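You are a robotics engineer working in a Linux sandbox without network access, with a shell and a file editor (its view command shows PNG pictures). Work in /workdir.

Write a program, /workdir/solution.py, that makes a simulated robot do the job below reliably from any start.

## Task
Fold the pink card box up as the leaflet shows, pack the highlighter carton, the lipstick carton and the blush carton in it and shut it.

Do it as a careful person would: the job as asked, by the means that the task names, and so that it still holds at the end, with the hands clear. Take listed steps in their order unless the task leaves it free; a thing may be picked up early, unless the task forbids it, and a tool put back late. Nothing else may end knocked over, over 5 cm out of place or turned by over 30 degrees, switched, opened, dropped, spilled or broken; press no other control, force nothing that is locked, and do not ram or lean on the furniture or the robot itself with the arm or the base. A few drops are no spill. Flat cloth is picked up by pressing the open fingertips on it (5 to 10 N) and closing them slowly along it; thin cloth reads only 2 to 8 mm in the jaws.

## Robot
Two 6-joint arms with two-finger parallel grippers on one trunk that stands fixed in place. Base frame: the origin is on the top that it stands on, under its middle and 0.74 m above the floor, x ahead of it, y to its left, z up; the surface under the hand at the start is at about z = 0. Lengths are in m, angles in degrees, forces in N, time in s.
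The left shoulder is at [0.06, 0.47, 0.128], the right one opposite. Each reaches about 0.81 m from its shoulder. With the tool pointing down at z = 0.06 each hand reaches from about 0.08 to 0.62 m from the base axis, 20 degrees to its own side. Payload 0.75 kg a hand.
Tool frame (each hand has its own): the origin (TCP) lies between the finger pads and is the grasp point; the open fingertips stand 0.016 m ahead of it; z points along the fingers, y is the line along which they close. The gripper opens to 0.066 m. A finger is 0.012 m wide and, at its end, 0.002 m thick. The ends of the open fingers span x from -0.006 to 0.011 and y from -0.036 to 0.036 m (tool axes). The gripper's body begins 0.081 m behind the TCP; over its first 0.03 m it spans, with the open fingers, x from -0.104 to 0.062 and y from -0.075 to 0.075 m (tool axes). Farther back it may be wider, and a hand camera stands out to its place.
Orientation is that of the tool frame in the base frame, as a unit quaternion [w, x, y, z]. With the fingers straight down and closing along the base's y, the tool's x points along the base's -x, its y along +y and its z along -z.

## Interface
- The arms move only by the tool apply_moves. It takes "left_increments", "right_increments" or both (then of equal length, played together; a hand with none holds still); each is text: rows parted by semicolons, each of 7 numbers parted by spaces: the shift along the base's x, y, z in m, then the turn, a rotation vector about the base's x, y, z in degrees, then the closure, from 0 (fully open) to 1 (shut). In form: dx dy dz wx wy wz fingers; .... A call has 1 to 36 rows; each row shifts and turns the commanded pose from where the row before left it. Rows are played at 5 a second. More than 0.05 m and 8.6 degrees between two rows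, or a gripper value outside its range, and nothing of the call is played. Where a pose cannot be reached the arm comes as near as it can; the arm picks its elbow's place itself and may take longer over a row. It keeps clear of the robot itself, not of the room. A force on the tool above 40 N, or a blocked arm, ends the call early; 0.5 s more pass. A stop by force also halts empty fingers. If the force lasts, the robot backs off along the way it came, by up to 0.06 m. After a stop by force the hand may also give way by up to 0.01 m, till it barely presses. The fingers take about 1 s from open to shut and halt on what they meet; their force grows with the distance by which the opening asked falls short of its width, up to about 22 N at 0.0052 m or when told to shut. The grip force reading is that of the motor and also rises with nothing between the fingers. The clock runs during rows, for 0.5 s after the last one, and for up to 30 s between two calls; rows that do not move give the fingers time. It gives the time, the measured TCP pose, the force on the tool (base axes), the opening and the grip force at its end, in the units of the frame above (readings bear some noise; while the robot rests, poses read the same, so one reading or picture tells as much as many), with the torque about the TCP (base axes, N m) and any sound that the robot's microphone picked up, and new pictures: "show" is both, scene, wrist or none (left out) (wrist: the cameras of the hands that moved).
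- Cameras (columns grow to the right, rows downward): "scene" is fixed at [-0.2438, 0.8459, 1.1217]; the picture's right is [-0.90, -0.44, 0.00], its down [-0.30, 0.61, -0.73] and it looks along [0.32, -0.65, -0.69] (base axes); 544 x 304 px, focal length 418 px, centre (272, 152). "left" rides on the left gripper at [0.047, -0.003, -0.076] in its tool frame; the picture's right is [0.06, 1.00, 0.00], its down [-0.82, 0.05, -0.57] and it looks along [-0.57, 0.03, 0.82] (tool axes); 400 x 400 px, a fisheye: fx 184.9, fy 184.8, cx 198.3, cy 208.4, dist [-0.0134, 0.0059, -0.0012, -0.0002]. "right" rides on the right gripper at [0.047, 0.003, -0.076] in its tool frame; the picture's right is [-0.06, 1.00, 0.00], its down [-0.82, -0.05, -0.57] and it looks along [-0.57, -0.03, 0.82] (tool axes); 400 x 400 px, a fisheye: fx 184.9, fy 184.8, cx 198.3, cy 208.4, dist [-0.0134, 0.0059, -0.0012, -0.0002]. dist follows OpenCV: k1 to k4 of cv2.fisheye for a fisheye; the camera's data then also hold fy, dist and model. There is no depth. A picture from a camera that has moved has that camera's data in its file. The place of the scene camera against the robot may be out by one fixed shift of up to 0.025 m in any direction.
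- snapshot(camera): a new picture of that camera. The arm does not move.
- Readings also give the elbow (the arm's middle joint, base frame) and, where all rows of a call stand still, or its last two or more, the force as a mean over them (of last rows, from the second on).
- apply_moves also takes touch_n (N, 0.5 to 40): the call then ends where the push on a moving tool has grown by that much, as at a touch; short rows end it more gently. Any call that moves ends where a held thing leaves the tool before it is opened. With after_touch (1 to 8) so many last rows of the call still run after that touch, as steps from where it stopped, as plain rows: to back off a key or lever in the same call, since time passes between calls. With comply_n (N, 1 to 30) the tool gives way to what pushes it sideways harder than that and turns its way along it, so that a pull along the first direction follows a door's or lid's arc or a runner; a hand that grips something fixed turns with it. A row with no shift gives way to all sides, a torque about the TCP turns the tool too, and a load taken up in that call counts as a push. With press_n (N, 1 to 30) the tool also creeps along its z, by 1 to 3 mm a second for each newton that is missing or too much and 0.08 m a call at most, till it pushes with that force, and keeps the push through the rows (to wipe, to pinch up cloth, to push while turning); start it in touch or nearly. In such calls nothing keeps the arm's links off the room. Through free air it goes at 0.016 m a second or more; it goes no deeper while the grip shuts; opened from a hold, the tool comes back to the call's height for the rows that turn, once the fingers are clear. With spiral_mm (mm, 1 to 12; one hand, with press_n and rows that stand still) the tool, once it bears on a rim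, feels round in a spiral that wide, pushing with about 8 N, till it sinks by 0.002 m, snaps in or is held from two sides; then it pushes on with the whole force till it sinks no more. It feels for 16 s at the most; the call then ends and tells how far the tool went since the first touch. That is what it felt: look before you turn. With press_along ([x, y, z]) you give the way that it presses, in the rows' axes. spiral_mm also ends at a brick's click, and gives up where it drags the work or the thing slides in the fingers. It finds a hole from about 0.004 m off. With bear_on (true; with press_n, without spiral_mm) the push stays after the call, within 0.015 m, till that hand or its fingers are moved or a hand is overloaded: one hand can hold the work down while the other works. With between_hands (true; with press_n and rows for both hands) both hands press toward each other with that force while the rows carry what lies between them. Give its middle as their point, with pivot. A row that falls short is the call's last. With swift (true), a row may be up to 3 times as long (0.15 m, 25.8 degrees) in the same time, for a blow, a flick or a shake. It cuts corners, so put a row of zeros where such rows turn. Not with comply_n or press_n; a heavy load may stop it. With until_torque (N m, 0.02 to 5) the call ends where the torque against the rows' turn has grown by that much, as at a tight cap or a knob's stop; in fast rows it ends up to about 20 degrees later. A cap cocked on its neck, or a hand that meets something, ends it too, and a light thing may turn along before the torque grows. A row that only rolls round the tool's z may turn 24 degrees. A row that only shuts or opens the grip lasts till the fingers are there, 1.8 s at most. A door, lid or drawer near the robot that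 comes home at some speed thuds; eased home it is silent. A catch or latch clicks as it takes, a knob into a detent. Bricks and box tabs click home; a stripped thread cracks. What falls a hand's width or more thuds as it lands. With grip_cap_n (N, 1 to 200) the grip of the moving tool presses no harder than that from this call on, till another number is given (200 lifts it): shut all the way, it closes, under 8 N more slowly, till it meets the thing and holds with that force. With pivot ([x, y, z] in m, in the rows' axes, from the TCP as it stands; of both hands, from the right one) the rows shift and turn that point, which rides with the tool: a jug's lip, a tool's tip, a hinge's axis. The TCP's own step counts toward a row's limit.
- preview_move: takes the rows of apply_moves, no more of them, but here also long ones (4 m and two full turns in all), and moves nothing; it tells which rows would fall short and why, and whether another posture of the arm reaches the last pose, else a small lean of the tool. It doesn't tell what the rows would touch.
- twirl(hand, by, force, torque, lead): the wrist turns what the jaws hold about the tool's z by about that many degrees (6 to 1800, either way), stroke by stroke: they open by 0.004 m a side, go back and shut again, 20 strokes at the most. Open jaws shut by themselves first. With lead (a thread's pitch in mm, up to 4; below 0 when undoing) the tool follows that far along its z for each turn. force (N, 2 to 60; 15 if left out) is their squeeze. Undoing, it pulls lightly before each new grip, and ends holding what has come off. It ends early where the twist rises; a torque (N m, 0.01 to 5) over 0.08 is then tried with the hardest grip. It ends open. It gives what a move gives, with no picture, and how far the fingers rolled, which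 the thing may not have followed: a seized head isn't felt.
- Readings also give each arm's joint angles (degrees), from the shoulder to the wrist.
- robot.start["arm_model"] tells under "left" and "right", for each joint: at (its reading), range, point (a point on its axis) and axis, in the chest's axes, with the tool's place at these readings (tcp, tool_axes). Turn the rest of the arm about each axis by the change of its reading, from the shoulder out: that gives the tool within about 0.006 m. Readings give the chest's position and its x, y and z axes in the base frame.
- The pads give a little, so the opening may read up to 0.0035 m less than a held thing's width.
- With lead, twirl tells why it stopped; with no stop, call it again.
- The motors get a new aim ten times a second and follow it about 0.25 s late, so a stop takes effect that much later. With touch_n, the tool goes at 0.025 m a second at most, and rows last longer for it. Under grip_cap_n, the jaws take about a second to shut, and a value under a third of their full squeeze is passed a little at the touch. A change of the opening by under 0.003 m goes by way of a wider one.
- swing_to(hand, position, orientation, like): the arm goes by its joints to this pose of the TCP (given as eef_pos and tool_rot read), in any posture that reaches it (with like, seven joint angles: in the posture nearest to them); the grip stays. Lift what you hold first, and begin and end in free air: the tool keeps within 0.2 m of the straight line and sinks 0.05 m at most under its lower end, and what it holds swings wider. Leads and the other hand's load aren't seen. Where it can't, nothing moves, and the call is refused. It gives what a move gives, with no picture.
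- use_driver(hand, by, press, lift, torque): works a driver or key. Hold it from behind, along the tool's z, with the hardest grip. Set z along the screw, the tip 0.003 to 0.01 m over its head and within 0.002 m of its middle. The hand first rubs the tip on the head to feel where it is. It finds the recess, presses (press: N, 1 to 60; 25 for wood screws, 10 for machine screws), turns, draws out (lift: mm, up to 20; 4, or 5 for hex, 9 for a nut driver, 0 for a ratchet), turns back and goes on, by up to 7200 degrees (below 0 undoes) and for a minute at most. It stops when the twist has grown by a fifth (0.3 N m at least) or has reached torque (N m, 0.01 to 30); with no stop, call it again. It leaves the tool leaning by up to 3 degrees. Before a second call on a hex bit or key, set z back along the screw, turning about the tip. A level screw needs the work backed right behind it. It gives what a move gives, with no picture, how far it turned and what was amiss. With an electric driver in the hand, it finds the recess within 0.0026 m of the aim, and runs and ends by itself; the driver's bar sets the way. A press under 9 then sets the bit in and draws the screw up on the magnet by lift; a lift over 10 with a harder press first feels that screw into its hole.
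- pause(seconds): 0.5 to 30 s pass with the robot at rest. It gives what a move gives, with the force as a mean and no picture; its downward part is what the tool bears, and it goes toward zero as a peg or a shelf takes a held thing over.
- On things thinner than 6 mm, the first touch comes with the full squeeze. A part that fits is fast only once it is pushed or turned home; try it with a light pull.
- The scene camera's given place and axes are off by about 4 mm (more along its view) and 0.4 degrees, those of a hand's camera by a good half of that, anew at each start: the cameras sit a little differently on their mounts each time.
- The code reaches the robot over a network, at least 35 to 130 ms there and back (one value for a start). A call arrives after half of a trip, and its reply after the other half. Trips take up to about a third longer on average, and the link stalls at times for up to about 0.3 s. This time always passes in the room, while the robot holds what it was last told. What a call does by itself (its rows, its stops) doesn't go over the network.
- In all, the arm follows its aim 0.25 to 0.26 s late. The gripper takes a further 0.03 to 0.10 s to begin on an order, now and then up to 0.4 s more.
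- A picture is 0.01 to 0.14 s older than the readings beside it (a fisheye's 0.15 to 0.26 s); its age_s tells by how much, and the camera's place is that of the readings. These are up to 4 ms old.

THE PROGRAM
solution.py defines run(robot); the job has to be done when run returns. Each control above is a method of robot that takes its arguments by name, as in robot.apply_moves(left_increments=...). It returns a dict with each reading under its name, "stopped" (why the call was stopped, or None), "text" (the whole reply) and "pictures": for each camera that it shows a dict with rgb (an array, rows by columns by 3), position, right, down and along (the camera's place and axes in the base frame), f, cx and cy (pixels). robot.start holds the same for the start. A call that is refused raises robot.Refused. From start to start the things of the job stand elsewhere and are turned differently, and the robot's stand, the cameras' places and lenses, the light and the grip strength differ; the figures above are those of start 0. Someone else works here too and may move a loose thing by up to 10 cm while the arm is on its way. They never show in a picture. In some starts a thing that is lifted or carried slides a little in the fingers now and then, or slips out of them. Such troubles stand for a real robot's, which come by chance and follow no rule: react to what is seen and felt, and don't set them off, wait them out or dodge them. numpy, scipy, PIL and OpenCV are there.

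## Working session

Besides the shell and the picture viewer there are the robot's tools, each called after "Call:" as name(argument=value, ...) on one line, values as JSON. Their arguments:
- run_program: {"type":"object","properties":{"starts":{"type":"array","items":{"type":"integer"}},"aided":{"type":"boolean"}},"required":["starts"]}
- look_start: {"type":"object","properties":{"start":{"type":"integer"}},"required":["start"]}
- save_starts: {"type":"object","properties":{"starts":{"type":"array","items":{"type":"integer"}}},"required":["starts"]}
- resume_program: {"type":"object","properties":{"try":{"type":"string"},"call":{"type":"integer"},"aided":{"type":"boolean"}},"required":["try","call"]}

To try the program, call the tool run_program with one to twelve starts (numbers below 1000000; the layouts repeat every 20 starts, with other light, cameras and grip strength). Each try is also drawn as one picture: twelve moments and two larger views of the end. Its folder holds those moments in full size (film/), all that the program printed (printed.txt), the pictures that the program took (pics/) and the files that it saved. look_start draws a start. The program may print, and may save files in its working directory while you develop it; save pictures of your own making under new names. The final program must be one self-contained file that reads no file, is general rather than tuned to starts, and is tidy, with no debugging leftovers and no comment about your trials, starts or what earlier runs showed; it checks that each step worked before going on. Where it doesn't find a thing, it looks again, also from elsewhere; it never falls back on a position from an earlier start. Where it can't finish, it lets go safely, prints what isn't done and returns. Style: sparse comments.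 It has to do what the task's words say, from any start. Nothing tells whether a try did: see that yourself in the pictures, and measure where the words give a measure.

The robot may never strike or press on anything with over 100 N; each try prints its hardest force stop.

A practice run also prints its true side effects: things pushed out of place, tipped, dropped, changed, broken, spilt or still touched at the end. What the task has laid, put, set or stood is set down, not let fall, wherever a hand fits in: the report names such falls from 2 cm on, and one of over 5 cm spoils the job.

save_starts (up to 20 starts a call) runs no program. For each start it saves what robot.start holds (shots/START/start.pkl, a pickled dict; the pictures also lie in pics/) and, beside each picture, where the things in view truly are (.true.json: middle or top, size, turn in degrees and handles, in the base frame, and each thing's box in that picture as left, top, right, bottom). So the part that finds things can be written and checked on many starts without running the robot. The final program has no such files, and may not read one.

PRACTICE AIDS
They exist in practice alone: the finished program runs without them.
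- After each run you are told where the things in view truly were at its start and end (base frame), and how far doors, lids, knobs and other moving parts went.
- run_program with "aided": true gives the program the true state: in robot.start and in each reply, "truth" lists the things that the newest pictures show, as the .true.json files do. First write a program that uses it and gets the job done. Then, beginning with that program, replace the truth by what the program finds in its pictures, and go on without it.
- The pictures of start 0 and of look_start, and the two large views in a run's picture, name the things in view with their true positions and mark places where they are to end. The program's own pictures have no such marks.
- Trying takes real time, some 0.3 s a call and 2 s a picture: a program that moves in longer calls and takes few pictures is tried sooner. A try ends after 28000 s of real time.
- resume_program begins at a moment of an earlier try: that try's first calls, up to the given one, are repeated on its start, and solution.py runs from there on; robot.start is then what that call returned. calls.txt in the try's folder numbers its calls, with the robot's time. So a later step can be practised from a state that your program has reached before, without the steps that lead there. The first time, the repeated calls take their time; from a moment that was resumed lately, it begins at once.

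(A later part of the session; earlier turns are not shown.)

```bash
cd /workdir && ls && ls exp src tools runs
```

```text
exp
mk
pics
pr
runs
shots
solution.py
src
start0
tools
v
exp:
e10.py
e11.py
e12.py
e13.py
e14.py
e2.py
e3.py
e4.py
e5.py
e6.py
e7.py
e8.py
e9.py
ops.py

runs:
002_start0
003_start0
004_start10
004_start17
004_start2
005_start2
006_start2
007_start2
008_start2
009_start2
010_start2
011_start2
012_start2
013_start2
014_start2
015_start2
016_start2
017_start2
018_start2
019_start2
020_start2
021_start2
022_start2
023_start2

src:
arm.py
base0.py
base1.py
dev.py
kin.py

tools:
ba.py
cam.py
dry.py
errs.py
errs2.py
fing.py
flatfit.py
kp.py
kp2.py
leaf.py
rect.py
side.py
stiff.py
top.py
trk.py
trk2.py
trk3.py
trk4.py
truthfit.py
```

```bash
cd /workdir && cat src/kin.py src/arm.py src/dev.py mk pr
```

```text
import math
from collections import namedtuple

import cv2
import numpy as np
from scipy.ndimage import gaussian_filter, gaussian_filter1d, map_coordinates
from scipy.optimize import least_squares
from scipy.spatial.transform import Rotation

# Lengths are in mm and angles in degrees throughout.
HANDS = ("left", "right")
SIGN = {"left": 1.0, "right": -1.0}
OTHER = {"left": "right", "right": "left"}
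X, Y, Z = np.eye(3)


def cos(a):
    return math.cos(math.radians(a))


def sin(a):
    return math.sin(math.radians(a))


def rx(a):
    c, s = cos(a), sin(a)
    return np.array([[1, 0, 0], [0, c, -s], [0, s, c]])


def ry(a):
    c, s = cos(a), sin(a)
    return np.array([[c, 0, s], [0, 1, 0], [-s, 0, c]])


def rz(a):
    c, s = cos(a), sin(a)
    return np.array([[c, -s, 0], [s, c, 0], [0, 0, 1]])


def rot(w):
    return cv2.Rodrigues(np.radians(np.asarray(w, float)))[0]


def rotvec(R):
    return Rotation.from_matrix(R).as_rotvec(degrees=True)


def vec(*v):
    return np.array(v, float)


def norm(v):
    return np.linalg.norm(v, axis=-1)


def unit(v):
    v = np.asarray(v, float)
    return v / (norm(v)[..., None] + 1e-12)


def wrap(a, period=360):
    return (a + period / 2) % period - period / 2


# ---------------------------------------------------------------- arms

LINK = np.array([[0, 0, 1.0], [0, 1, 0], [-1, 0, 0]])
UPPER, FORE, HAND = vec(59.55, 0, 300), 300.0, 199.7
LIMITS = np.array([[-175, 175], [-104, 70], [14, 178], [-175, 175], [-105, 126], [-175, 175.0]])
SLACK = vec(0.18, 0.58, 0.48, 0.18, 0.18, 0.2)
SAG = vec(0, 0.4, 0.35, 0, 0.05, 0)
STROKE = 66.0


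def shoulder(hand):
    return vec(60, 470 * SIGN[hand], 128)


def fk(hand, q):
    s = -SIGN[hand]
    upper = rz(s * q[0]) @ ry(q[1])
    fore = upper @ ry(q[2] - 90)
    tool = fore @ rx(s * q[3]) @ ry(q[4]) @ rx(s * q[5])
    return shoulder(hand) + upper @ UPPER + fore[:, 0] * FORE + tool[:, 0] * HAND, tool @ LINK


def ik(hand, p, R, near=None):
    s = -SIGN[hand]
    w = p - HAND * R[:, 2] - shoulder(hand)
    a, d = norm(UPPER), norm(w)
    if d > a + FORE - 0.1:
        return None
    turn = math.degrees(math.atan2(w[1], w[0]))
    rise = math.degrees(math.atan2(w[2], math.hypot(w[0], w[1])) + math.acos((a * a + d * d - FORE**2) / (2 * a * d)))
    fore = rise - 180 + math.degrees(math.acos((a * a + FORE**2 - d * d) / (2 * a * FORE)))
    lean = math.degrees(math.atan2(UPPER[2], UPPER[0])) - rise
    M = (rz(turn) @ ry(-fore)).T @ R @ LINK.T
    first, last = math.atan2(M[1, 0], -M[2, 0]), math.atan2(M[0, 1], M[0, 2])
    bend = math.acos(min(1.0, M[0, 0]))
    q = vec(s * turn, lean, 90 - fore - lean, s * math.degrees(first), math.degrees(bend), s * math.degrees(last))
    if near is not None and abs(wrap(q[3] - near[3])) > 90:
        q[3:] = wrap(q[3] + 180), -q[4], wrap(q[5] + 180)
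    return q


def in_reach(q):
    return q is not None and bool(np.all(q > LIMITS[:, 0]) and np.all(q < LIMITS[:, 1]))


def read_pose(reply, hand):
    w, x, y, z = reply[hand + "_tool_rot"]
    return 1000 * np.array(reply[hand + "_eef_pos"]), Rotation.from_quat([x, y, z, w]).as_matrix()



TIP = vec(4, 0, 15.5)
DOWN = np.diag([-1.0, 1, -1])
GIVE = vec(0.8, 0.18, 0.16, 0.85, 0.35, 2.0) / 1000
Way = namedtuple("Way", "at R gap finger push step", defaults=(None, None, None, 0, (0, 0, 0), None))


class Trouble(Exception):
    pass


def aim(toward, tilt, camera):
    """Tool axes for a hand that leans toward one bearing and has its camera on another."""
    return rot(tilt * vec(-sin(toward), cos(toward), 0)) @ rz(camera - 180) @ DOWN


def fingertip(gap, finger):
    return TIP + finger * gap / 2 * Y


class Arm:
    """Turns wanted fingertip poses into rows, allowing for joint offsets, friction and softness."""

    def __init__(self, hand, reply):
        self.hand = hand
        self.offset, self.mount, self.sag = np.zeros(6), np.zeros(6), SAG.copy()
        self.gap = STROKE
        self.sync(reply)

    def sync(self, reply, command=None):
        self.read(reply)
        self.command = command or read_pose(reply, self.hand)
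        self.goal = self.aimed = self.q
        self.lean, self.push = np.zeros(6), np.zeros(3)

    def read(self, reply):
        self.q = ik(self.hand, *read_pose(reply, self.hand), np.delete(reply[self.hand + "_joint angles"], 2))
        self.opening = 1000 * reply[self.hand + "_opening"]
        self.force = np.array(reply[self.hand + "_contact_force"])

    def learn(self, gain):
        if norm(self.force) < 8 and not norm(self.push):
            self.sag += gain * np.clip(self.q - self.goal, -0.6, 0.6)

    def pose(self, q):
        return fk(self.hand, q + self.offset)

    def tip(self, finger=0, q=None):
        p, R = self.pose(self.q if q is None else q)
        return p + R @ fingertip(self.gap, finger)

    def joints(self, at, R, point):
        q = ik(self.hand, at - R @ point, R)
        if q is None or not in_reach(q - self.offset):
            raise Trouble(f"the {self.hand} hand cannot reach {np.round(at)}")
        return q - self.offset

    def plan(self, ways, step):
        q, gap, push, rows = self.goal, self.gap, self.push, []
        for way in ways:
            p0, R0 = self.pose(q)
            at0, gap0, push0 = p0 + R0 @ fingertip(gap, way.finger), gap, push
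            shift = np.zeros(3) if way.at is None else way.at - at0
            turn = np.zeros(3) if way.R is None else rotvec(way.R @ R0.T)
            widen = 0 if way.gap is None else way.gap - gap0
            n = math.ceil(max(1, norm(shift) / (way.step or step), norm(turn) / 6.5, abs(widen) / 9, norm(way.push - push0) / 4))
            for k in np.arange(1, n + 1) / n:
                gap, push = gap0 + k * widen, push0 + k * (way.push - push0)
                point = fingertip(gap, way.finger)
                q = self.joints(at0 + k * shift, rot(k * turn) @ R0, point)
                rows.append((q, gap, push, point))
        return rows

    def row(self, q, gap, push, point):
        aimed = q.copy()
        if norm(push):
            tips = np.array([p + R @ point for p, R in (self.pose(q + d) for d in 0.01 * np.eye(7, 6))])
            aimed += GIVE * ((tips[:6] - tips[6]) @ push) / math.radians(0.01)
        self.lean = np.clip(self.lean + 3 * (aimed - self.aimed), -SLACK, SLACK)
        self.goal, self.aimed, self.gap, self.push = q, aimed, gap, push
        stretch = (ry(q[1]) @ UPPER)[0] + FORE * sin(q[1] + q[2])
        sag = self.sag + vec(0, 0.003 * (stretch - 300), 0, 0, 0, 0)
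        (p0, R0), self.command = self.command, fk(self.hand, aimed - sag + self.lean)
        p, R = self.command
        return " ".join(f"{v:.6f}" for v in (*(p - p0) / 1000, *rotvec(R @ R0.T), np.clip(1 - gap / STROKE, 0, 1)))


import pickle,copy
np.set_printoptions(precision=1, suppress=True, linewidth=200)
CAL={2:dict(left=[0.12,0.02,-0.09,-0.08,-0.09,-3.9,-0.6,2.55,0.28,0.2,-0.08,-0.03],right=[-0.72,0.11,-0.06,1.5,0.61,2.23,0.69,-1.07,0.71,-0.06,-0.1,0.03],box=(192.1,-33.4,-8.12))}
class Rig:
    def __init__(s,robot,cal):
        s.robot=robot; s.r=robot.start; s.arm={h:Arm(h,s.r) for h in HANDS}; s.log=[]; s.n=0; s.box=vec(*cal['box']); s.last=''; s.T={}; s.fake=type(robot).__name__=='Fake'
        for h in HANDS: s.arm[h].offset=vec(*cal[h][:6]); s.arm[h].mount=vec(*cal[h][6:]); s.arm[h].gap=min(66,s.arm[h].opening)
    def P(s,p): return rz(s.box[2])@np.array(p,float)+vec(s.box[0],s.box[1],0)
    def B(s,p): return rz(-s.box[2])@(p-vec(s.box[0],s.box[1],0))
    def anchor(s):
        for h in HANDS:
            p,R=read_pose(s.r,h); p=p+vec(0,0,10)
            s.r=s.robot.swing_to(hand=h,position=list(p/1000),orientation=list(np.roll(Rotation.from_matrix(R).as_quat(),1))); s.n+=1
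            s.arm[h].sync(s.r,(p,R)); s.note('swing',[h])
    def play(s,tag='',step=30,rest=0,free=False,**kw):
        Rb=rz(s.box[2])
        P={h:s.arm[h].plan([w._replace(at=None if w.at is None else s.P(w.at),R=None if w.R is None else Rb@w.R,push=Rb@np.array(w.push,float)) for w in kw.pop(h)],step) for h in HANDS if h in kw}
        n=max(map(len,P.values()))+rest; show=kw.pop('show',None)
        for a in range(0,n,36):
            k=dict(kw)
            for h in P: k[h+'_increments']=';'.join(s.arm[h].row(*P[h][min(i,len(P[h])-1)]) for i in range(a,min(n,a+36)))
            if show and a+36>=n: k['show']=show
            s.r=s.robot.apply_moves(**k); s.n+=1
            for h in HANDS: s.arm[h].read(s.r)
            s.note(tag,list(P),{h:P[h][min(a+35,len(P[h])-1)][3] for h in P})
            if s.r['stopped']:
                for h in HANDS: s.arm[h].sync(s.r)
                if 'held thing' not in s.r['stopped']: raise Trouble('stopped')
        if free:
            for h in P: s.arm[h].learn(0.3 if free is True else free)
        return s.r
    def go(s,h,*ways,tag='',**kw): return s.play(tag,**{h:ways},**kw)
    def note(s,tag,hs,pt={}):
        r=s.r; s.log.append(dict(r,tag=tag,n=s.n,q={h:s.arm[h].q for h in HANDS},qgoal={h:s.arm[h].goal for h in HANDS},lean={h:s.arm[h].lean for h in HANDS},cmd={h:s.arm[h].command for h in HANDS},box=s.box,moved=hs,T=copy.deepcopy(s.T),state={h:copy.deepcopy(vars(s.arm[h])) for h in HANDS}))
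        msg='#%d %s'%(s.n,tag)
        for h in hs:
            a=s.arm[h]; w=pt.get(h,TIP); t=[p+R@w for p,R in (a.pose(a.q),a.pose(a.goal))]
            msg+=' |%s%s e%s F%s'%(h[0],s.B(t[0]) if t[0][2]<8 else s.B(t[0]).round().astype(int),rz(-s.box[2])@(t[0]-t[1]),(rz(-s.box[2])@r.get(h+'_mean force',r[h+'_contact_force'])).round().astype(int))
            if abs(a.opening-a.gap)>1.2: msg+=' o%.1f'%a.opening
        extra=[l for l in r['text'].split('\n') if not l.startswith(('left_','right_','chest','time','left joints','right joints','taken','stops so'))]
        print(' '.join(msg.split()).replace('[ ','['),extra or '',s.truth(r))
    def truth(s,r):
        o=[]
        for t in r.get('truth',[]):
            nm=t['name'].replace('pink card box ',''); old=s.T.get(nm); s.T[nm]=t
            if nm=='pink card box' or 'carton' in nm:
                if not old or norm(np.array(old['said'][0])-t['centre'])>0.0015 or old['said'][1]!=(t['yaw'],t['tilt']):
                    o.insert(0,'%s(%s %d/%d)'%(nm[:4],' '.join('%d'%round(v*1000) for v in t['centre']),wrap(t['yaw']+90),t['tilt'])); t['said']=(t['centre'],(t['yaw'],t['tilt']))
                else: t['said']=old['said']
            elif 'now' in t:
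                t['said']=old['said'] if old else 0
                if abs(t['now']-t['said'])>1: o.append('%s=%.0f'%(''.join(w[0] for w in nm.split()),t['now'])); t['said']=t['now']
        return ' '.join(o)
    def ang(s,name): return s.T.get(name,{}).get('now',0)
    def locate(s,snap=True):
        if snap: s.snap('scene')
        now={t['name'].replace('pink card box ',''):1000*np.array(t['centre']) for t in s.r.get('truth',[]) if 'centre' in t}
        if s.fake or 'pink card box' not in now: return
        c=now['pink card box']; yaw=wrap(s.T['pink card box']['yaw']+90); num=0; den=1/0.3**2
        for n,b in (('lid',0),('lid flap',0),('inner wall',0),('back wall',0),('front wall',0),('wall top',0),('left side',90),('right side',90)):
            if n in now:
                d=(now[n]-c)[:2]; w=(norm(d)/0.5/57.3)**2; num+=w*wrap(math.degrees(math.atan2(d[1],d[0]))-b-yaw,180); den+=w
        s.box=vec(c[0],c[1],yaw+num/den); print('box',s.box)
    def snap(s,cam,tag=''):
        r=s.robot.snapshot(camera=cam); s.n+=1; s.r={**s.r,**r}; s.note('snap '+cam+tag,[]); s.r={**s.r,'pictures':{}}; return r
    def save(s): pickle.dump(s.log,open('log.pkl','wb'))
def run(robot):
    rig=Rig(robot,CAL[2])
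    if STATE:
        rig.n,rig.box,rig.T=STATE['n'],STATE['box'],STATE['T']
        for h in HANDS: vars(rig.arm[h]).update(STATE['state'][h]); rig.arm[h].read(rig.r)
    rig.note('start',HANDS)
    try: main(rig)
    except Trouble as e: print('TROUBLE',e)
    finally: rig.save(); print('t=%.0f'%rig.r['time']+'\n'*2500)
#!/usr/bin/env python3
import sys,glob,pickle,numpy as np
a=sys.argv[1:]; st='None'
if ':' in a[0]:
    run,n=a.pop(0).split(':'); L=pickle.load(open(sorted(glob.glob(f'runs/{run}*'))[-1]+'/log.pkl','rb')); e=[e for e in L if e['n']==int(n)][-1]
    e['T']={k:{f:t[f] for f in('now','said','centre','yaw','tilt') if f in t} for k,t in (e.get('T') or {t['name'].replace('pink card box ',''):t for x in L if x['n']<=int(n) for t in x.get('truth',[])}).items()}
    np.set_printoptions(precision=9); st=repr({k:e[k] for k in('n','box','state','T')}).replace('array(','np.array(')
open('solution.py','w').write(''.join(open(f).read() for f in ['src/kin.py','src/arm.py','src/dev.py']+[f'exp/{x}.py' for x in a])+'\nSTATE='+st+'\n')
#!/bin/bash
d=$(ls -d runs/${1}* | tail -1); echo $d; grep -v -e '^=====' -e '^$' -e '^#[0-9]* _' -e '^box' -e ' feel ' -e 'snap scene *$' $d/printed.txt | sed -z 's/ *\n  ^/ ^/g' | cut -c1-${2:-260}
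```

```bash
cd /workdir && cat exp/ops.py; for i in 13 14; do echo "--- e$i"; cat exp/e$i.py; done; cat tools/dry.py
```

```text
def hold(rig,force,**spots):
    S={h:(vec(*at,3),R) for h,(at,R) in spots.items()}
    rig.play('_over',**{h:[Way(at+100*Z,R,0),Way(at+12*Z,R,0,step=20)] for h,(at,R) in S.items()},free=True)
    rig.play('_hold',**{h:[Way(at,R,0,step=5),Way(at,R,0,push=-0.7*force*Z)] for h,(at,R) in S.items()})
    for i in range(3):
        lack={h:force+3-rig.arm[h].force[2] for h in S}
        if max(map(abs,lack.values()))<3 or rig.fake: break
        rig.play('_bear',**{h:[Way(push=rig.arm[h].push-0.8*lack[h]*Z)] for h in S})
def up(rig,h,z=110):
    p=rig.B(rig.arm[h].tip(q=rig.arm[h].goal)); return [Way(p),Way(p+8*Z,step=4),Way(vec(p[0],p[1],max(z,p[2]+8)),step=20)]
def park(rig,*hs):
    rig.play('park',**{h:up(rig,h)+[Way(rig.B(vec(260,230*SIGN[h],160)),aim(90*SIGN[h]-rig.box[2],5,180*SIGN[h]-rig.box[2]))] for h in hs},free=True)
def drag(rig,*boxes):
    S={h:((20,112*SIGN[h]),aim(0,0,180)) for h in HANDS}
    hold(rig,8,**S)
    for box in boxes:
        W={h:[] for h in HANDS}; b0=rig.box; n=int(max(norm(box[:2]-b0[:2])/6,abs(box[2]-b0[2])/2))+1
        for k in np.arange(1,n+1)/n:
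            b=k*(box-b0)
            for h,(at,R) in S.items(): W[h].append(Way(rz(-b0[2])@vec(b[0],b[1],0)+rz(b[2])@vec(*at,3),rz(b[2])@R,0,push=rig.arm[h].push))
        rig.play('drag',**W,rest=1); rig.box=vec(*box)
    park(rig,*HANDS); rig.locate()
def carry(rig,h,at,cam,*boxes):
    R=aim(0,0,cam); at=vec(*at,32)
    rig.go(h,Way(at+60*Z,R,44),Way(at,R,44,step=12),tag='_straddle',free=True)
    rig.go(h,Way(at,R,0),rest=2,tag='grip')
    for box in boxes:
        rig.box=vec(*box); rig.go(h,Way(at,R,0),step=12,tag='carry')
    rig.go(h,Way(at,R,30),rest=1,tag='_open')
    park(rig,h); rig.locate()
def clamp(rig,h,at,R,force=6):
    at=vec(*at,30)
    rig.go(h,Way(at+50*Z,R,36),Way(at,R,36,step=12),tag='_straddle',free=True)
    rig.go(h,Way(at,R,0),rest=2,tag='_grip')
    rig.go(h,Way(at,R,0,push=-force*Z),tag='clamp')
def unclamp(rig,h):
    rig.go(h,Way(),Way(gap=30),rest=1,tag='_open')
def pry(rig,h,hinge,out,length,cam,force=15,top=50,fade=1):
    o=vec(cos(out),sin(out),0); c=vec(*hinge,0); R=aim(out,5,cam); f=np.sign(R[:,1]@o); arm=rig.arm[h]
    def d(a): return o*cos(a)+Z*sin(a)
    def W(p,push=(0,0,0),step=None): return Way(p,R,66,f,push,step)
    e=c+o*length; p=e+o*7+Z*5
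    rig.go(h,W(e+o*16+Z*100),W(e+o*16+Z*18,step=20),W(p,step=6),tag='_down',free=0.6)
    base=arm.force[2]
    for i in range(12):
        t=rig.B(arm.tip(f)); dz=np.clip(t[2]-1,0.7,2.2); p=p-dz*Z-o*np.clip((t-e)@o-2.5-0.6*(t[2]-dz),-1,dz)*(t[2]>2); rig.go(h,W(p),tag='feel')
        if arm.force[2]>base+2.5 or rig.fake and p[2]<1: break
    c[2]=p[2]; r=length-3
    rig.go(h,W(c+r*o,-5*o-Z,step=3),W(c+r*o,-force*o-2*Z),tag='push')
    for A in ((2,4,6,9,13,17),(22,27,32,38,44,50)):
        rig.go(h,*[W(c+r*d(a),-force*d(a)*(1-(1-fade)*a/top)+1.5*d(a+90)) for a in np.array(A)*top/50],tag='lift')
    rig.go(h,W(c+r*d(.56*top),-force*d(.56*top)*0.7*fade,step=5),W(c+length*d(.3*top),step=5),W(c+(length+8)*d(.3*top)),tag='off')
def fold(rig,h,hinge,out,length,cam,start,top=175,lean=19):
    o=vec(cos(out),sin(out),0); c=vec(*hinge,1.2); R=aim(out,6,cam); f=np.sign(R[:,1]@o); arm=rig.arm[h]
    def d(a): return o*cos(a)+Z*sin(a)
    def W(p,push=(0,0,0),step=None,a=0): return Way(p,aim(out,np.interp(a,(40,110),(6,lean)),cam),np.interp(a,(50,130),(66,30)),f,push,step)
    r=length*0.75; low=np.clip(length*sin(start)-2,0,length-r)
    def E(a,far=0): return c+length*d(a)+far*o+np.interp(a,(35,75),(low,length-r))*R[:,2]
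    rig.go(h,W(E(start,20)+20*Z),W(E(start,14)+5*Z,step=6),tag='behind',free=0.8)
    rig.go(h,W(E(start,8),step=4),tag='behind')
    for A in (np.linspace(start,50,8),(60,70,80,90)):
        rig.go(h,*[W(E(a),2*d(a+90)-d(a)*np.interp(a,(25,50),(5,0)),a=a) for a in A],tag='fold')
    for A in ((100,110,120,130,140,150),(160,168)):
        rig.go(h,*[W(c+r*d(a)-1.2*d(a+90),3*d(a+90),a=a) for a in A],tag='over')
    rig.go(h,W(c+r*d(top)-1.2*d(top+90),5*d(top+90),step=2,a=top),rest=2,tag='press')
    rig.go(h,*[W(c+r*d(a)-2*d(a+90),a=top) for a in range(160,70,-15)],W(c+o*12+r*Z,a=top),W(c+o*12+70*Z,a=90),tag='back')
def crease(rig,h,name,hinge,out,length,cam,**k):
    for i in range(3):
        rig.locate(False)
        if rig.ang(name)<5: pry(rig,h,hinge,out,length,cam)
        rig.locate(False)
        if rig.fake or rig.ang(name)>=5: fold(rig,h,hinge,out,length,cam,rig.ang(name) or 15,**k)
        if rig.fake or rig.ang(name)>50: return
    raise Trouble(name)
def side(rig,h):
    s=SIGN[h]; crease(rig,h,h+' side',(15,91*s),90*s,53,180)
def ear(rig,h,s,e,top=168,r=47,z=35):
    c=vec(62.8*e,91*s,z)
    def W(a,gap=0,lift=0,**k):
        b=90-e*(90+s*a); return Way(c+r*vec(cos(b),sin(b),0)+lift*Z,aim(0,0,b),gap,**k)
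    a0=rig.ang(HANDS[s<0]+(' back' if e>0 else ' front')+' ear')
    rig.go(h,W(a0,30,60),W(a0,30,step=15),tag='_ear',free=True)
    rig.go(h,W(a0),rest=1,tag='_grip')
    for A in (np.linspace(a0,60,17)[1:],np.linspace(60,top,17)[1:]): rig.go(h,*[W(a) for a in A],tag='ear')
    rig.go(h,*[W(a) for a in np.linspace(top,85,13)[1:]],W(85,20),W(85,20),W(85,20,60,step=15),tag='out')
def front_edge(rig):
    a=np.cumsum([rig.ang(n) for n in('front wall','wall top','inner wall')])
    return vec(-65.5,0,1.2)+sum(l*vec(-cos(b),0,sin(b)) for l,b in zip((52.3,6.3,50.7),a))
def front(rig,h,cam,y=-22):
    L=109.3
    for i in range(3):
        rig.locate(False)
        if front_edge(rig)[2]<8: pry(rig,h,(-65.5,10),180,L,cam,top=36,fade=0.45)
        if rig.fake or front_edge(rig)[2]>=8: break
    rig.go(OTHER[h],*up(rig,OTHER[h],80),tag='_up'); rig.locate(False)
    clamp(rig,OTHER[h],(25,91),aim(0,12,180))
    rig.locate(False)
    c=vec(-65.5,y,1.2); o=-X
    def d(a): return o*cos(a)+Z*sin(a)
    def Rt(t): return aim(180,t,cam)
    e=front_edge(rig)+9*Z*rig.fake-vec(-65.5,0,1.2); a0=math.degrees(math.atan2(e[2],-e[0])); low=min(15,e[2]-2.5)
    def E(a,far=0): return c+(L-4)*d(a)+(far+3)*o-low*Z
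    rig.go(h,Way(E(a0,24)+20*Z,Rt(15),0),Way(E(a0,16)+5*Z,Rt(15),0,step=6),tag='behind',free=0.8)
    rig.go(h,Way(E(a0,10),Rt(15),0,step=4),tag='behind')
    for A in (np.linspace(a0,25,6),range(30,61,5),range(65,91,5)):
        rig.go(h,*[Way(E(a),Rt(19),0,push=1.5*X,step=10) for a in A],tag='raise')
    c=vec(-63,y,54); f=np.sign(Rt(0)[0,1])
    rig.go(h,Way(c+30*d(95),Rt(19),0,push=3*X,step=6),tag='rise')
    for A in ((110,125,140),(155,170,180)):
        rig.go(h,*[Way(c+(30+(a-95)/9)*d(a),Rt(19*(180-a)/85),min(62,a-100),f,push=3*d(a+70),step=10) for a in A],tag='roll')
    rig.go(h,Way(c+40*d(180),Rt(0),62,f,push=3*d(250)),tag='spread')
    rig.go(h,Way(c+40*d(198),Rt(0),60,f,push=-3*Z,step=5),tag='straddle')
    for A in ((205,212),(220,230)):
        rig.go(h,*[Way(c+40*d(a),Rt(0),5-40*cos(a),f,push=-3*Z,step=5) for a in A],tag='tuck')
    for g in (20,10,0):
        rig.go(h,Way(vec(-62.5+max(0,g-8)/2,y,23),Rt(0),g),rest=1,tag='pinch')
    rig.snap(h)
    rig.go(h,Way(gap=30),rest=1,tag='open')
    rig.go(h,*up(rig,h),tag='up'); unclamp(rig,OTHER[h])
def seat(rig,h,cam=0):
    R=aim(0,0,cam); p=vec(-61.5,0,56)
    rig.go(h,Way(p+30*Z,R,0),Way(p+5*Z,R,0,step=8),tag='_over',free=True)
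    for F in (4,8,14,22): rig.go(h,Way(p-Z,R,0,push=-F*Z,step=3),tag='seat')
    rig.go(h,*up(rig,h),tag='up')
--- e13
def main(rig):
    rig.anchor()
    park(rig,*HANDS)
    drag(rig,(160,12,1))
    hold(rig,20,left=((0,35),aim(90,18,250)))
    side(rig,'right')
    park(rig,*HANDS); rig.locate()
    hold(rig,20,right=((0,-38),aim(-90,18,115)))
    side(rig,'left')
    for e in (1,-1): rig.locate(False); ear(rig,'left',1,e,180)
    park(rig,*HANDS); rig.locate()
    hold(rig,15,left=((0,38),aim(90,18,250)))
    for e in (1,-1): rig.locate(False); ear(rig,'right',-1,e,180)
    park(rig,*HANDS); rig.locate()
    carry(rig,'left',(0,91),0,(165,40,20),(190,60,45),(225,55,62),(270,25,90))
--- e14
def main(rig):
    unclamp(rig,'left'); park(rig,'left'); rig.locate(); rig.snap('right')
    seat(rig,'right',90)
    park(rig,'right'); rig.locate()
    clamp(rig,'right',(-62.5,45),aim(90,10,270))
    rig.locate(False); ear(rig,'left',-1,1); unclamp(rig,'right')
    park(rig,*HANDS); rig.locate()
    carry(rig,'left',(0,91),0,(270,-62,84))
    hold(rig,25,right=((140,0),aim(180,22,14)))
    crease(rig,'left','lid flap',(240.7,-20),0,45,90)
    park(rig,*HANDS); rig.locate()
    carry(rig,'left',(0,91),180,(200,-20,55),(165,0,25),(150,8,0))
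    for h in HANDS:
        s=SIGN[h]
        hold(rig,22,**{OTHER[h]:((185,-38*s),aim(-90*s,18,115*s))})
        crease(rig,h,h+' lid wing',(200,87.2*s),90*s,45.2,180,top=171)
        park(rig,*HANDS); rig.locate()
import sys,pickle,json,numpy as np
sys.path.insert(0,'/workdir')
import solution as S
from scipy.spatial.transform import Rotation as Rot
from scipy.spatial import cKDTree
def hexa(c,n=8):
    c=np.array(c,float).reshape(2,2,2,3); N=[int(np.abs(np.diff(c,axis=k)).max()/n)+2 for k in range(3)]
    g=np.stack(np.meshgrid(*[np.linspace(0,1,k) for k in N],indexing='ij'),-1).reshape(-1,3); g=g[((g==0)|(g==1)).any(1)]
    return sum(c[i,j,k]*(np.abs(1-np.array([i,j,k])-g)).prod(1)[:,None] for i in(0,1) for j in(0,1) for k in(0,1))
def bx(x,y,z): return hexa([(a,b,c) for a in x for b in y for c in z])
def fing(s):
    L=((15.5,(-1,9),(0,2)),(-49,(-24,28),(4.5,24.5)),(-77,(-18,18),(4.5,30)))
    return np.vstack([hexa([(x,s*y,z) for z,xs,ys in L[i:i+2] for x in xs for y in ys],5) for i in(0,1)])
PARTS=dict(rail=bx((-20,20),(-75,75),(-101,-77)),fish=bx((15,62),(-10,10),(-93,-73)),d405=bx((-122,-20),(-22,22),(-142,-95)),wrist=bx((-28,28),(-35,35),(-225,-101)),fa=fing(1),fb=fing(-1))
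FORE=bx((0,300),(-30,30),(-22,22)); NAMES=sum([[k]*len(v) for k,v in PARTS.items()],[])+['fore']*len(FORE)
def cloud(h,q,gap):
    p,R=S.fk(h,q); P=np.vstack([v+{'fa':1,'fb':-1}.get(k,0)*gap/2*S.Y for k,v in PARTS.items()])@R.T+p
    U=S.rz(-S.SIGN[h]*q[0])@S.ry(q[1]); return np.vstack([P,FORE@(U@S.ry(q[2]-90)).T+S.shoulder(h)+U@S.UPPER])
BODY=np.array([n not in('fa','fb') for n in NAMES])
def check(C):
    d,i=cKDTree(C['left']).query(C['right'],distance_upper_bound=45); k=d.argmin(); best=(d[k],'l_'+NAMES[min(i[k],len(NAMES)-1)],'r_'+NAMES[k])
    for h in C:
        d=np.hypot(C[h][:,0],C[h][:,1])-np.where(C[h][:,2]<45,45,22); best=min(best,(d.min(),h[0]+'_'+NAMES[d.argmin()],'pole'))
    return best,min(C[h][BODY,2].min() for h in C)
ROWS={h:[] for h in S.HANDS}; _row=S.Arm.row
def row(s,q,gap,*a): ROWS[s.hand].append((q,gap,s.offset)); return _row(s,q,gap,*a)
S.Arm.row=row
class Fake:
    fake=1
    def __init__(s,i):
        if ':' in i:
            run,n=i.split(':'); import glob; L=pickle.load(open(sorted(glob.glob(f'/workdir/runs/{run}*'))[-1]+'/log.pkl','rb')); s.start=[e for e in L if e['n']==int(n)][-1]
        else:
            s.start=pickle.load(open(f'/workdir/shots/{i}/start.pkl','rb')); s.start['truth']=json.load(open(f'/workdir/shots/{i}/pics/000_scene.true.json'))['things']
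        s.r=dict(s.start); s.r['pictures']={}; s.off={h:np.array(S.CAL[2][h][:6]) for h in S.HANDS}
    def apply_moves(s,**k):
        s.r=dict(s.r); rows={h:ROWS[h][:] for h in S.HANDS if ROWS[h]}
        for h in rows:
            ROWS[h].clear()
            for r in k[h+'_increments'].split(';'): v=np.array(r.split(),float); assert S.norm(v[:3])<0.05 and S.norm(v[3:6])<8.6,v
        C={h:cloud(h,S.ik(h,*S.read_pose(s.r,h))+s.off[h],1000*s.r[h+'_opening']) for h in S.HANDS}
        best=(999,); low=999; n=len(list(rows.values())[0])
        for i in range(n):
            for h in rows: q,g,off=rows[h][i]; C[h]=cloud(h,q+off,g)
            b,l=check(C); best=min(best,b); low=min(low,l)
        t=''
        for h in rows:
            q=np.array([r[0] for r in rows[h]]); p,R=S.fk(h,q[-1]); s.r[h+'_opening']=rows[h][-1][1]/1000
            s.r[h+'_eef_pos']=p/1000; s.r[h+'_tool_rot']=Rot.from_matrix(R).as_quat(scalar_first=True); s.r[h+'_joint angles']=np.insert(q[-1],2,0)
            t+=' '.join('%d'%v for v in q[-1])+'; '
            if q[:,4].min()<18: t+='Q5 %d '%q[:,4].min()
            if len(q)>1 and np.abs(np.diff(q,axis=0)).max()>15: t+='JUMP %d '%np.abs(np.diff(q,axis=0)).max()
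        if best[0]<25: t+='NEAR %d %s %s '%best
        if low<40: t+='low %d'%low
        s.r['text']=t; s.r['time']+=n/5+.6
        return s.r
    def swing_to(s,hand,position,orientation): s.r=dict(s.r); s.r[hand+'_eef_pos']=position; s.r[hand+'_tool_rot']=orientation; return s.r
    def snapshot(s,camera): return dict(s.r,text='taken')
    def pause(s,seconds): return s.r
if __name__=='__main__':
    import os,io,contextlib,re; os.chdir('/tmp'); b=io.StringIO()
    try:
        with contextlib.redirect_stdout(b): S.run(Fake(sys.argv[1]))
    finally:
        for l in b.getvalue().split('\n'):
            if l and (len(sys.argv)>2 or re.search('Q5|JUMP|NEAR|low|TROUBLE|^t=',l)): print(re.sub(r' e\[.*?\] F\[.*?\]','',l))
```

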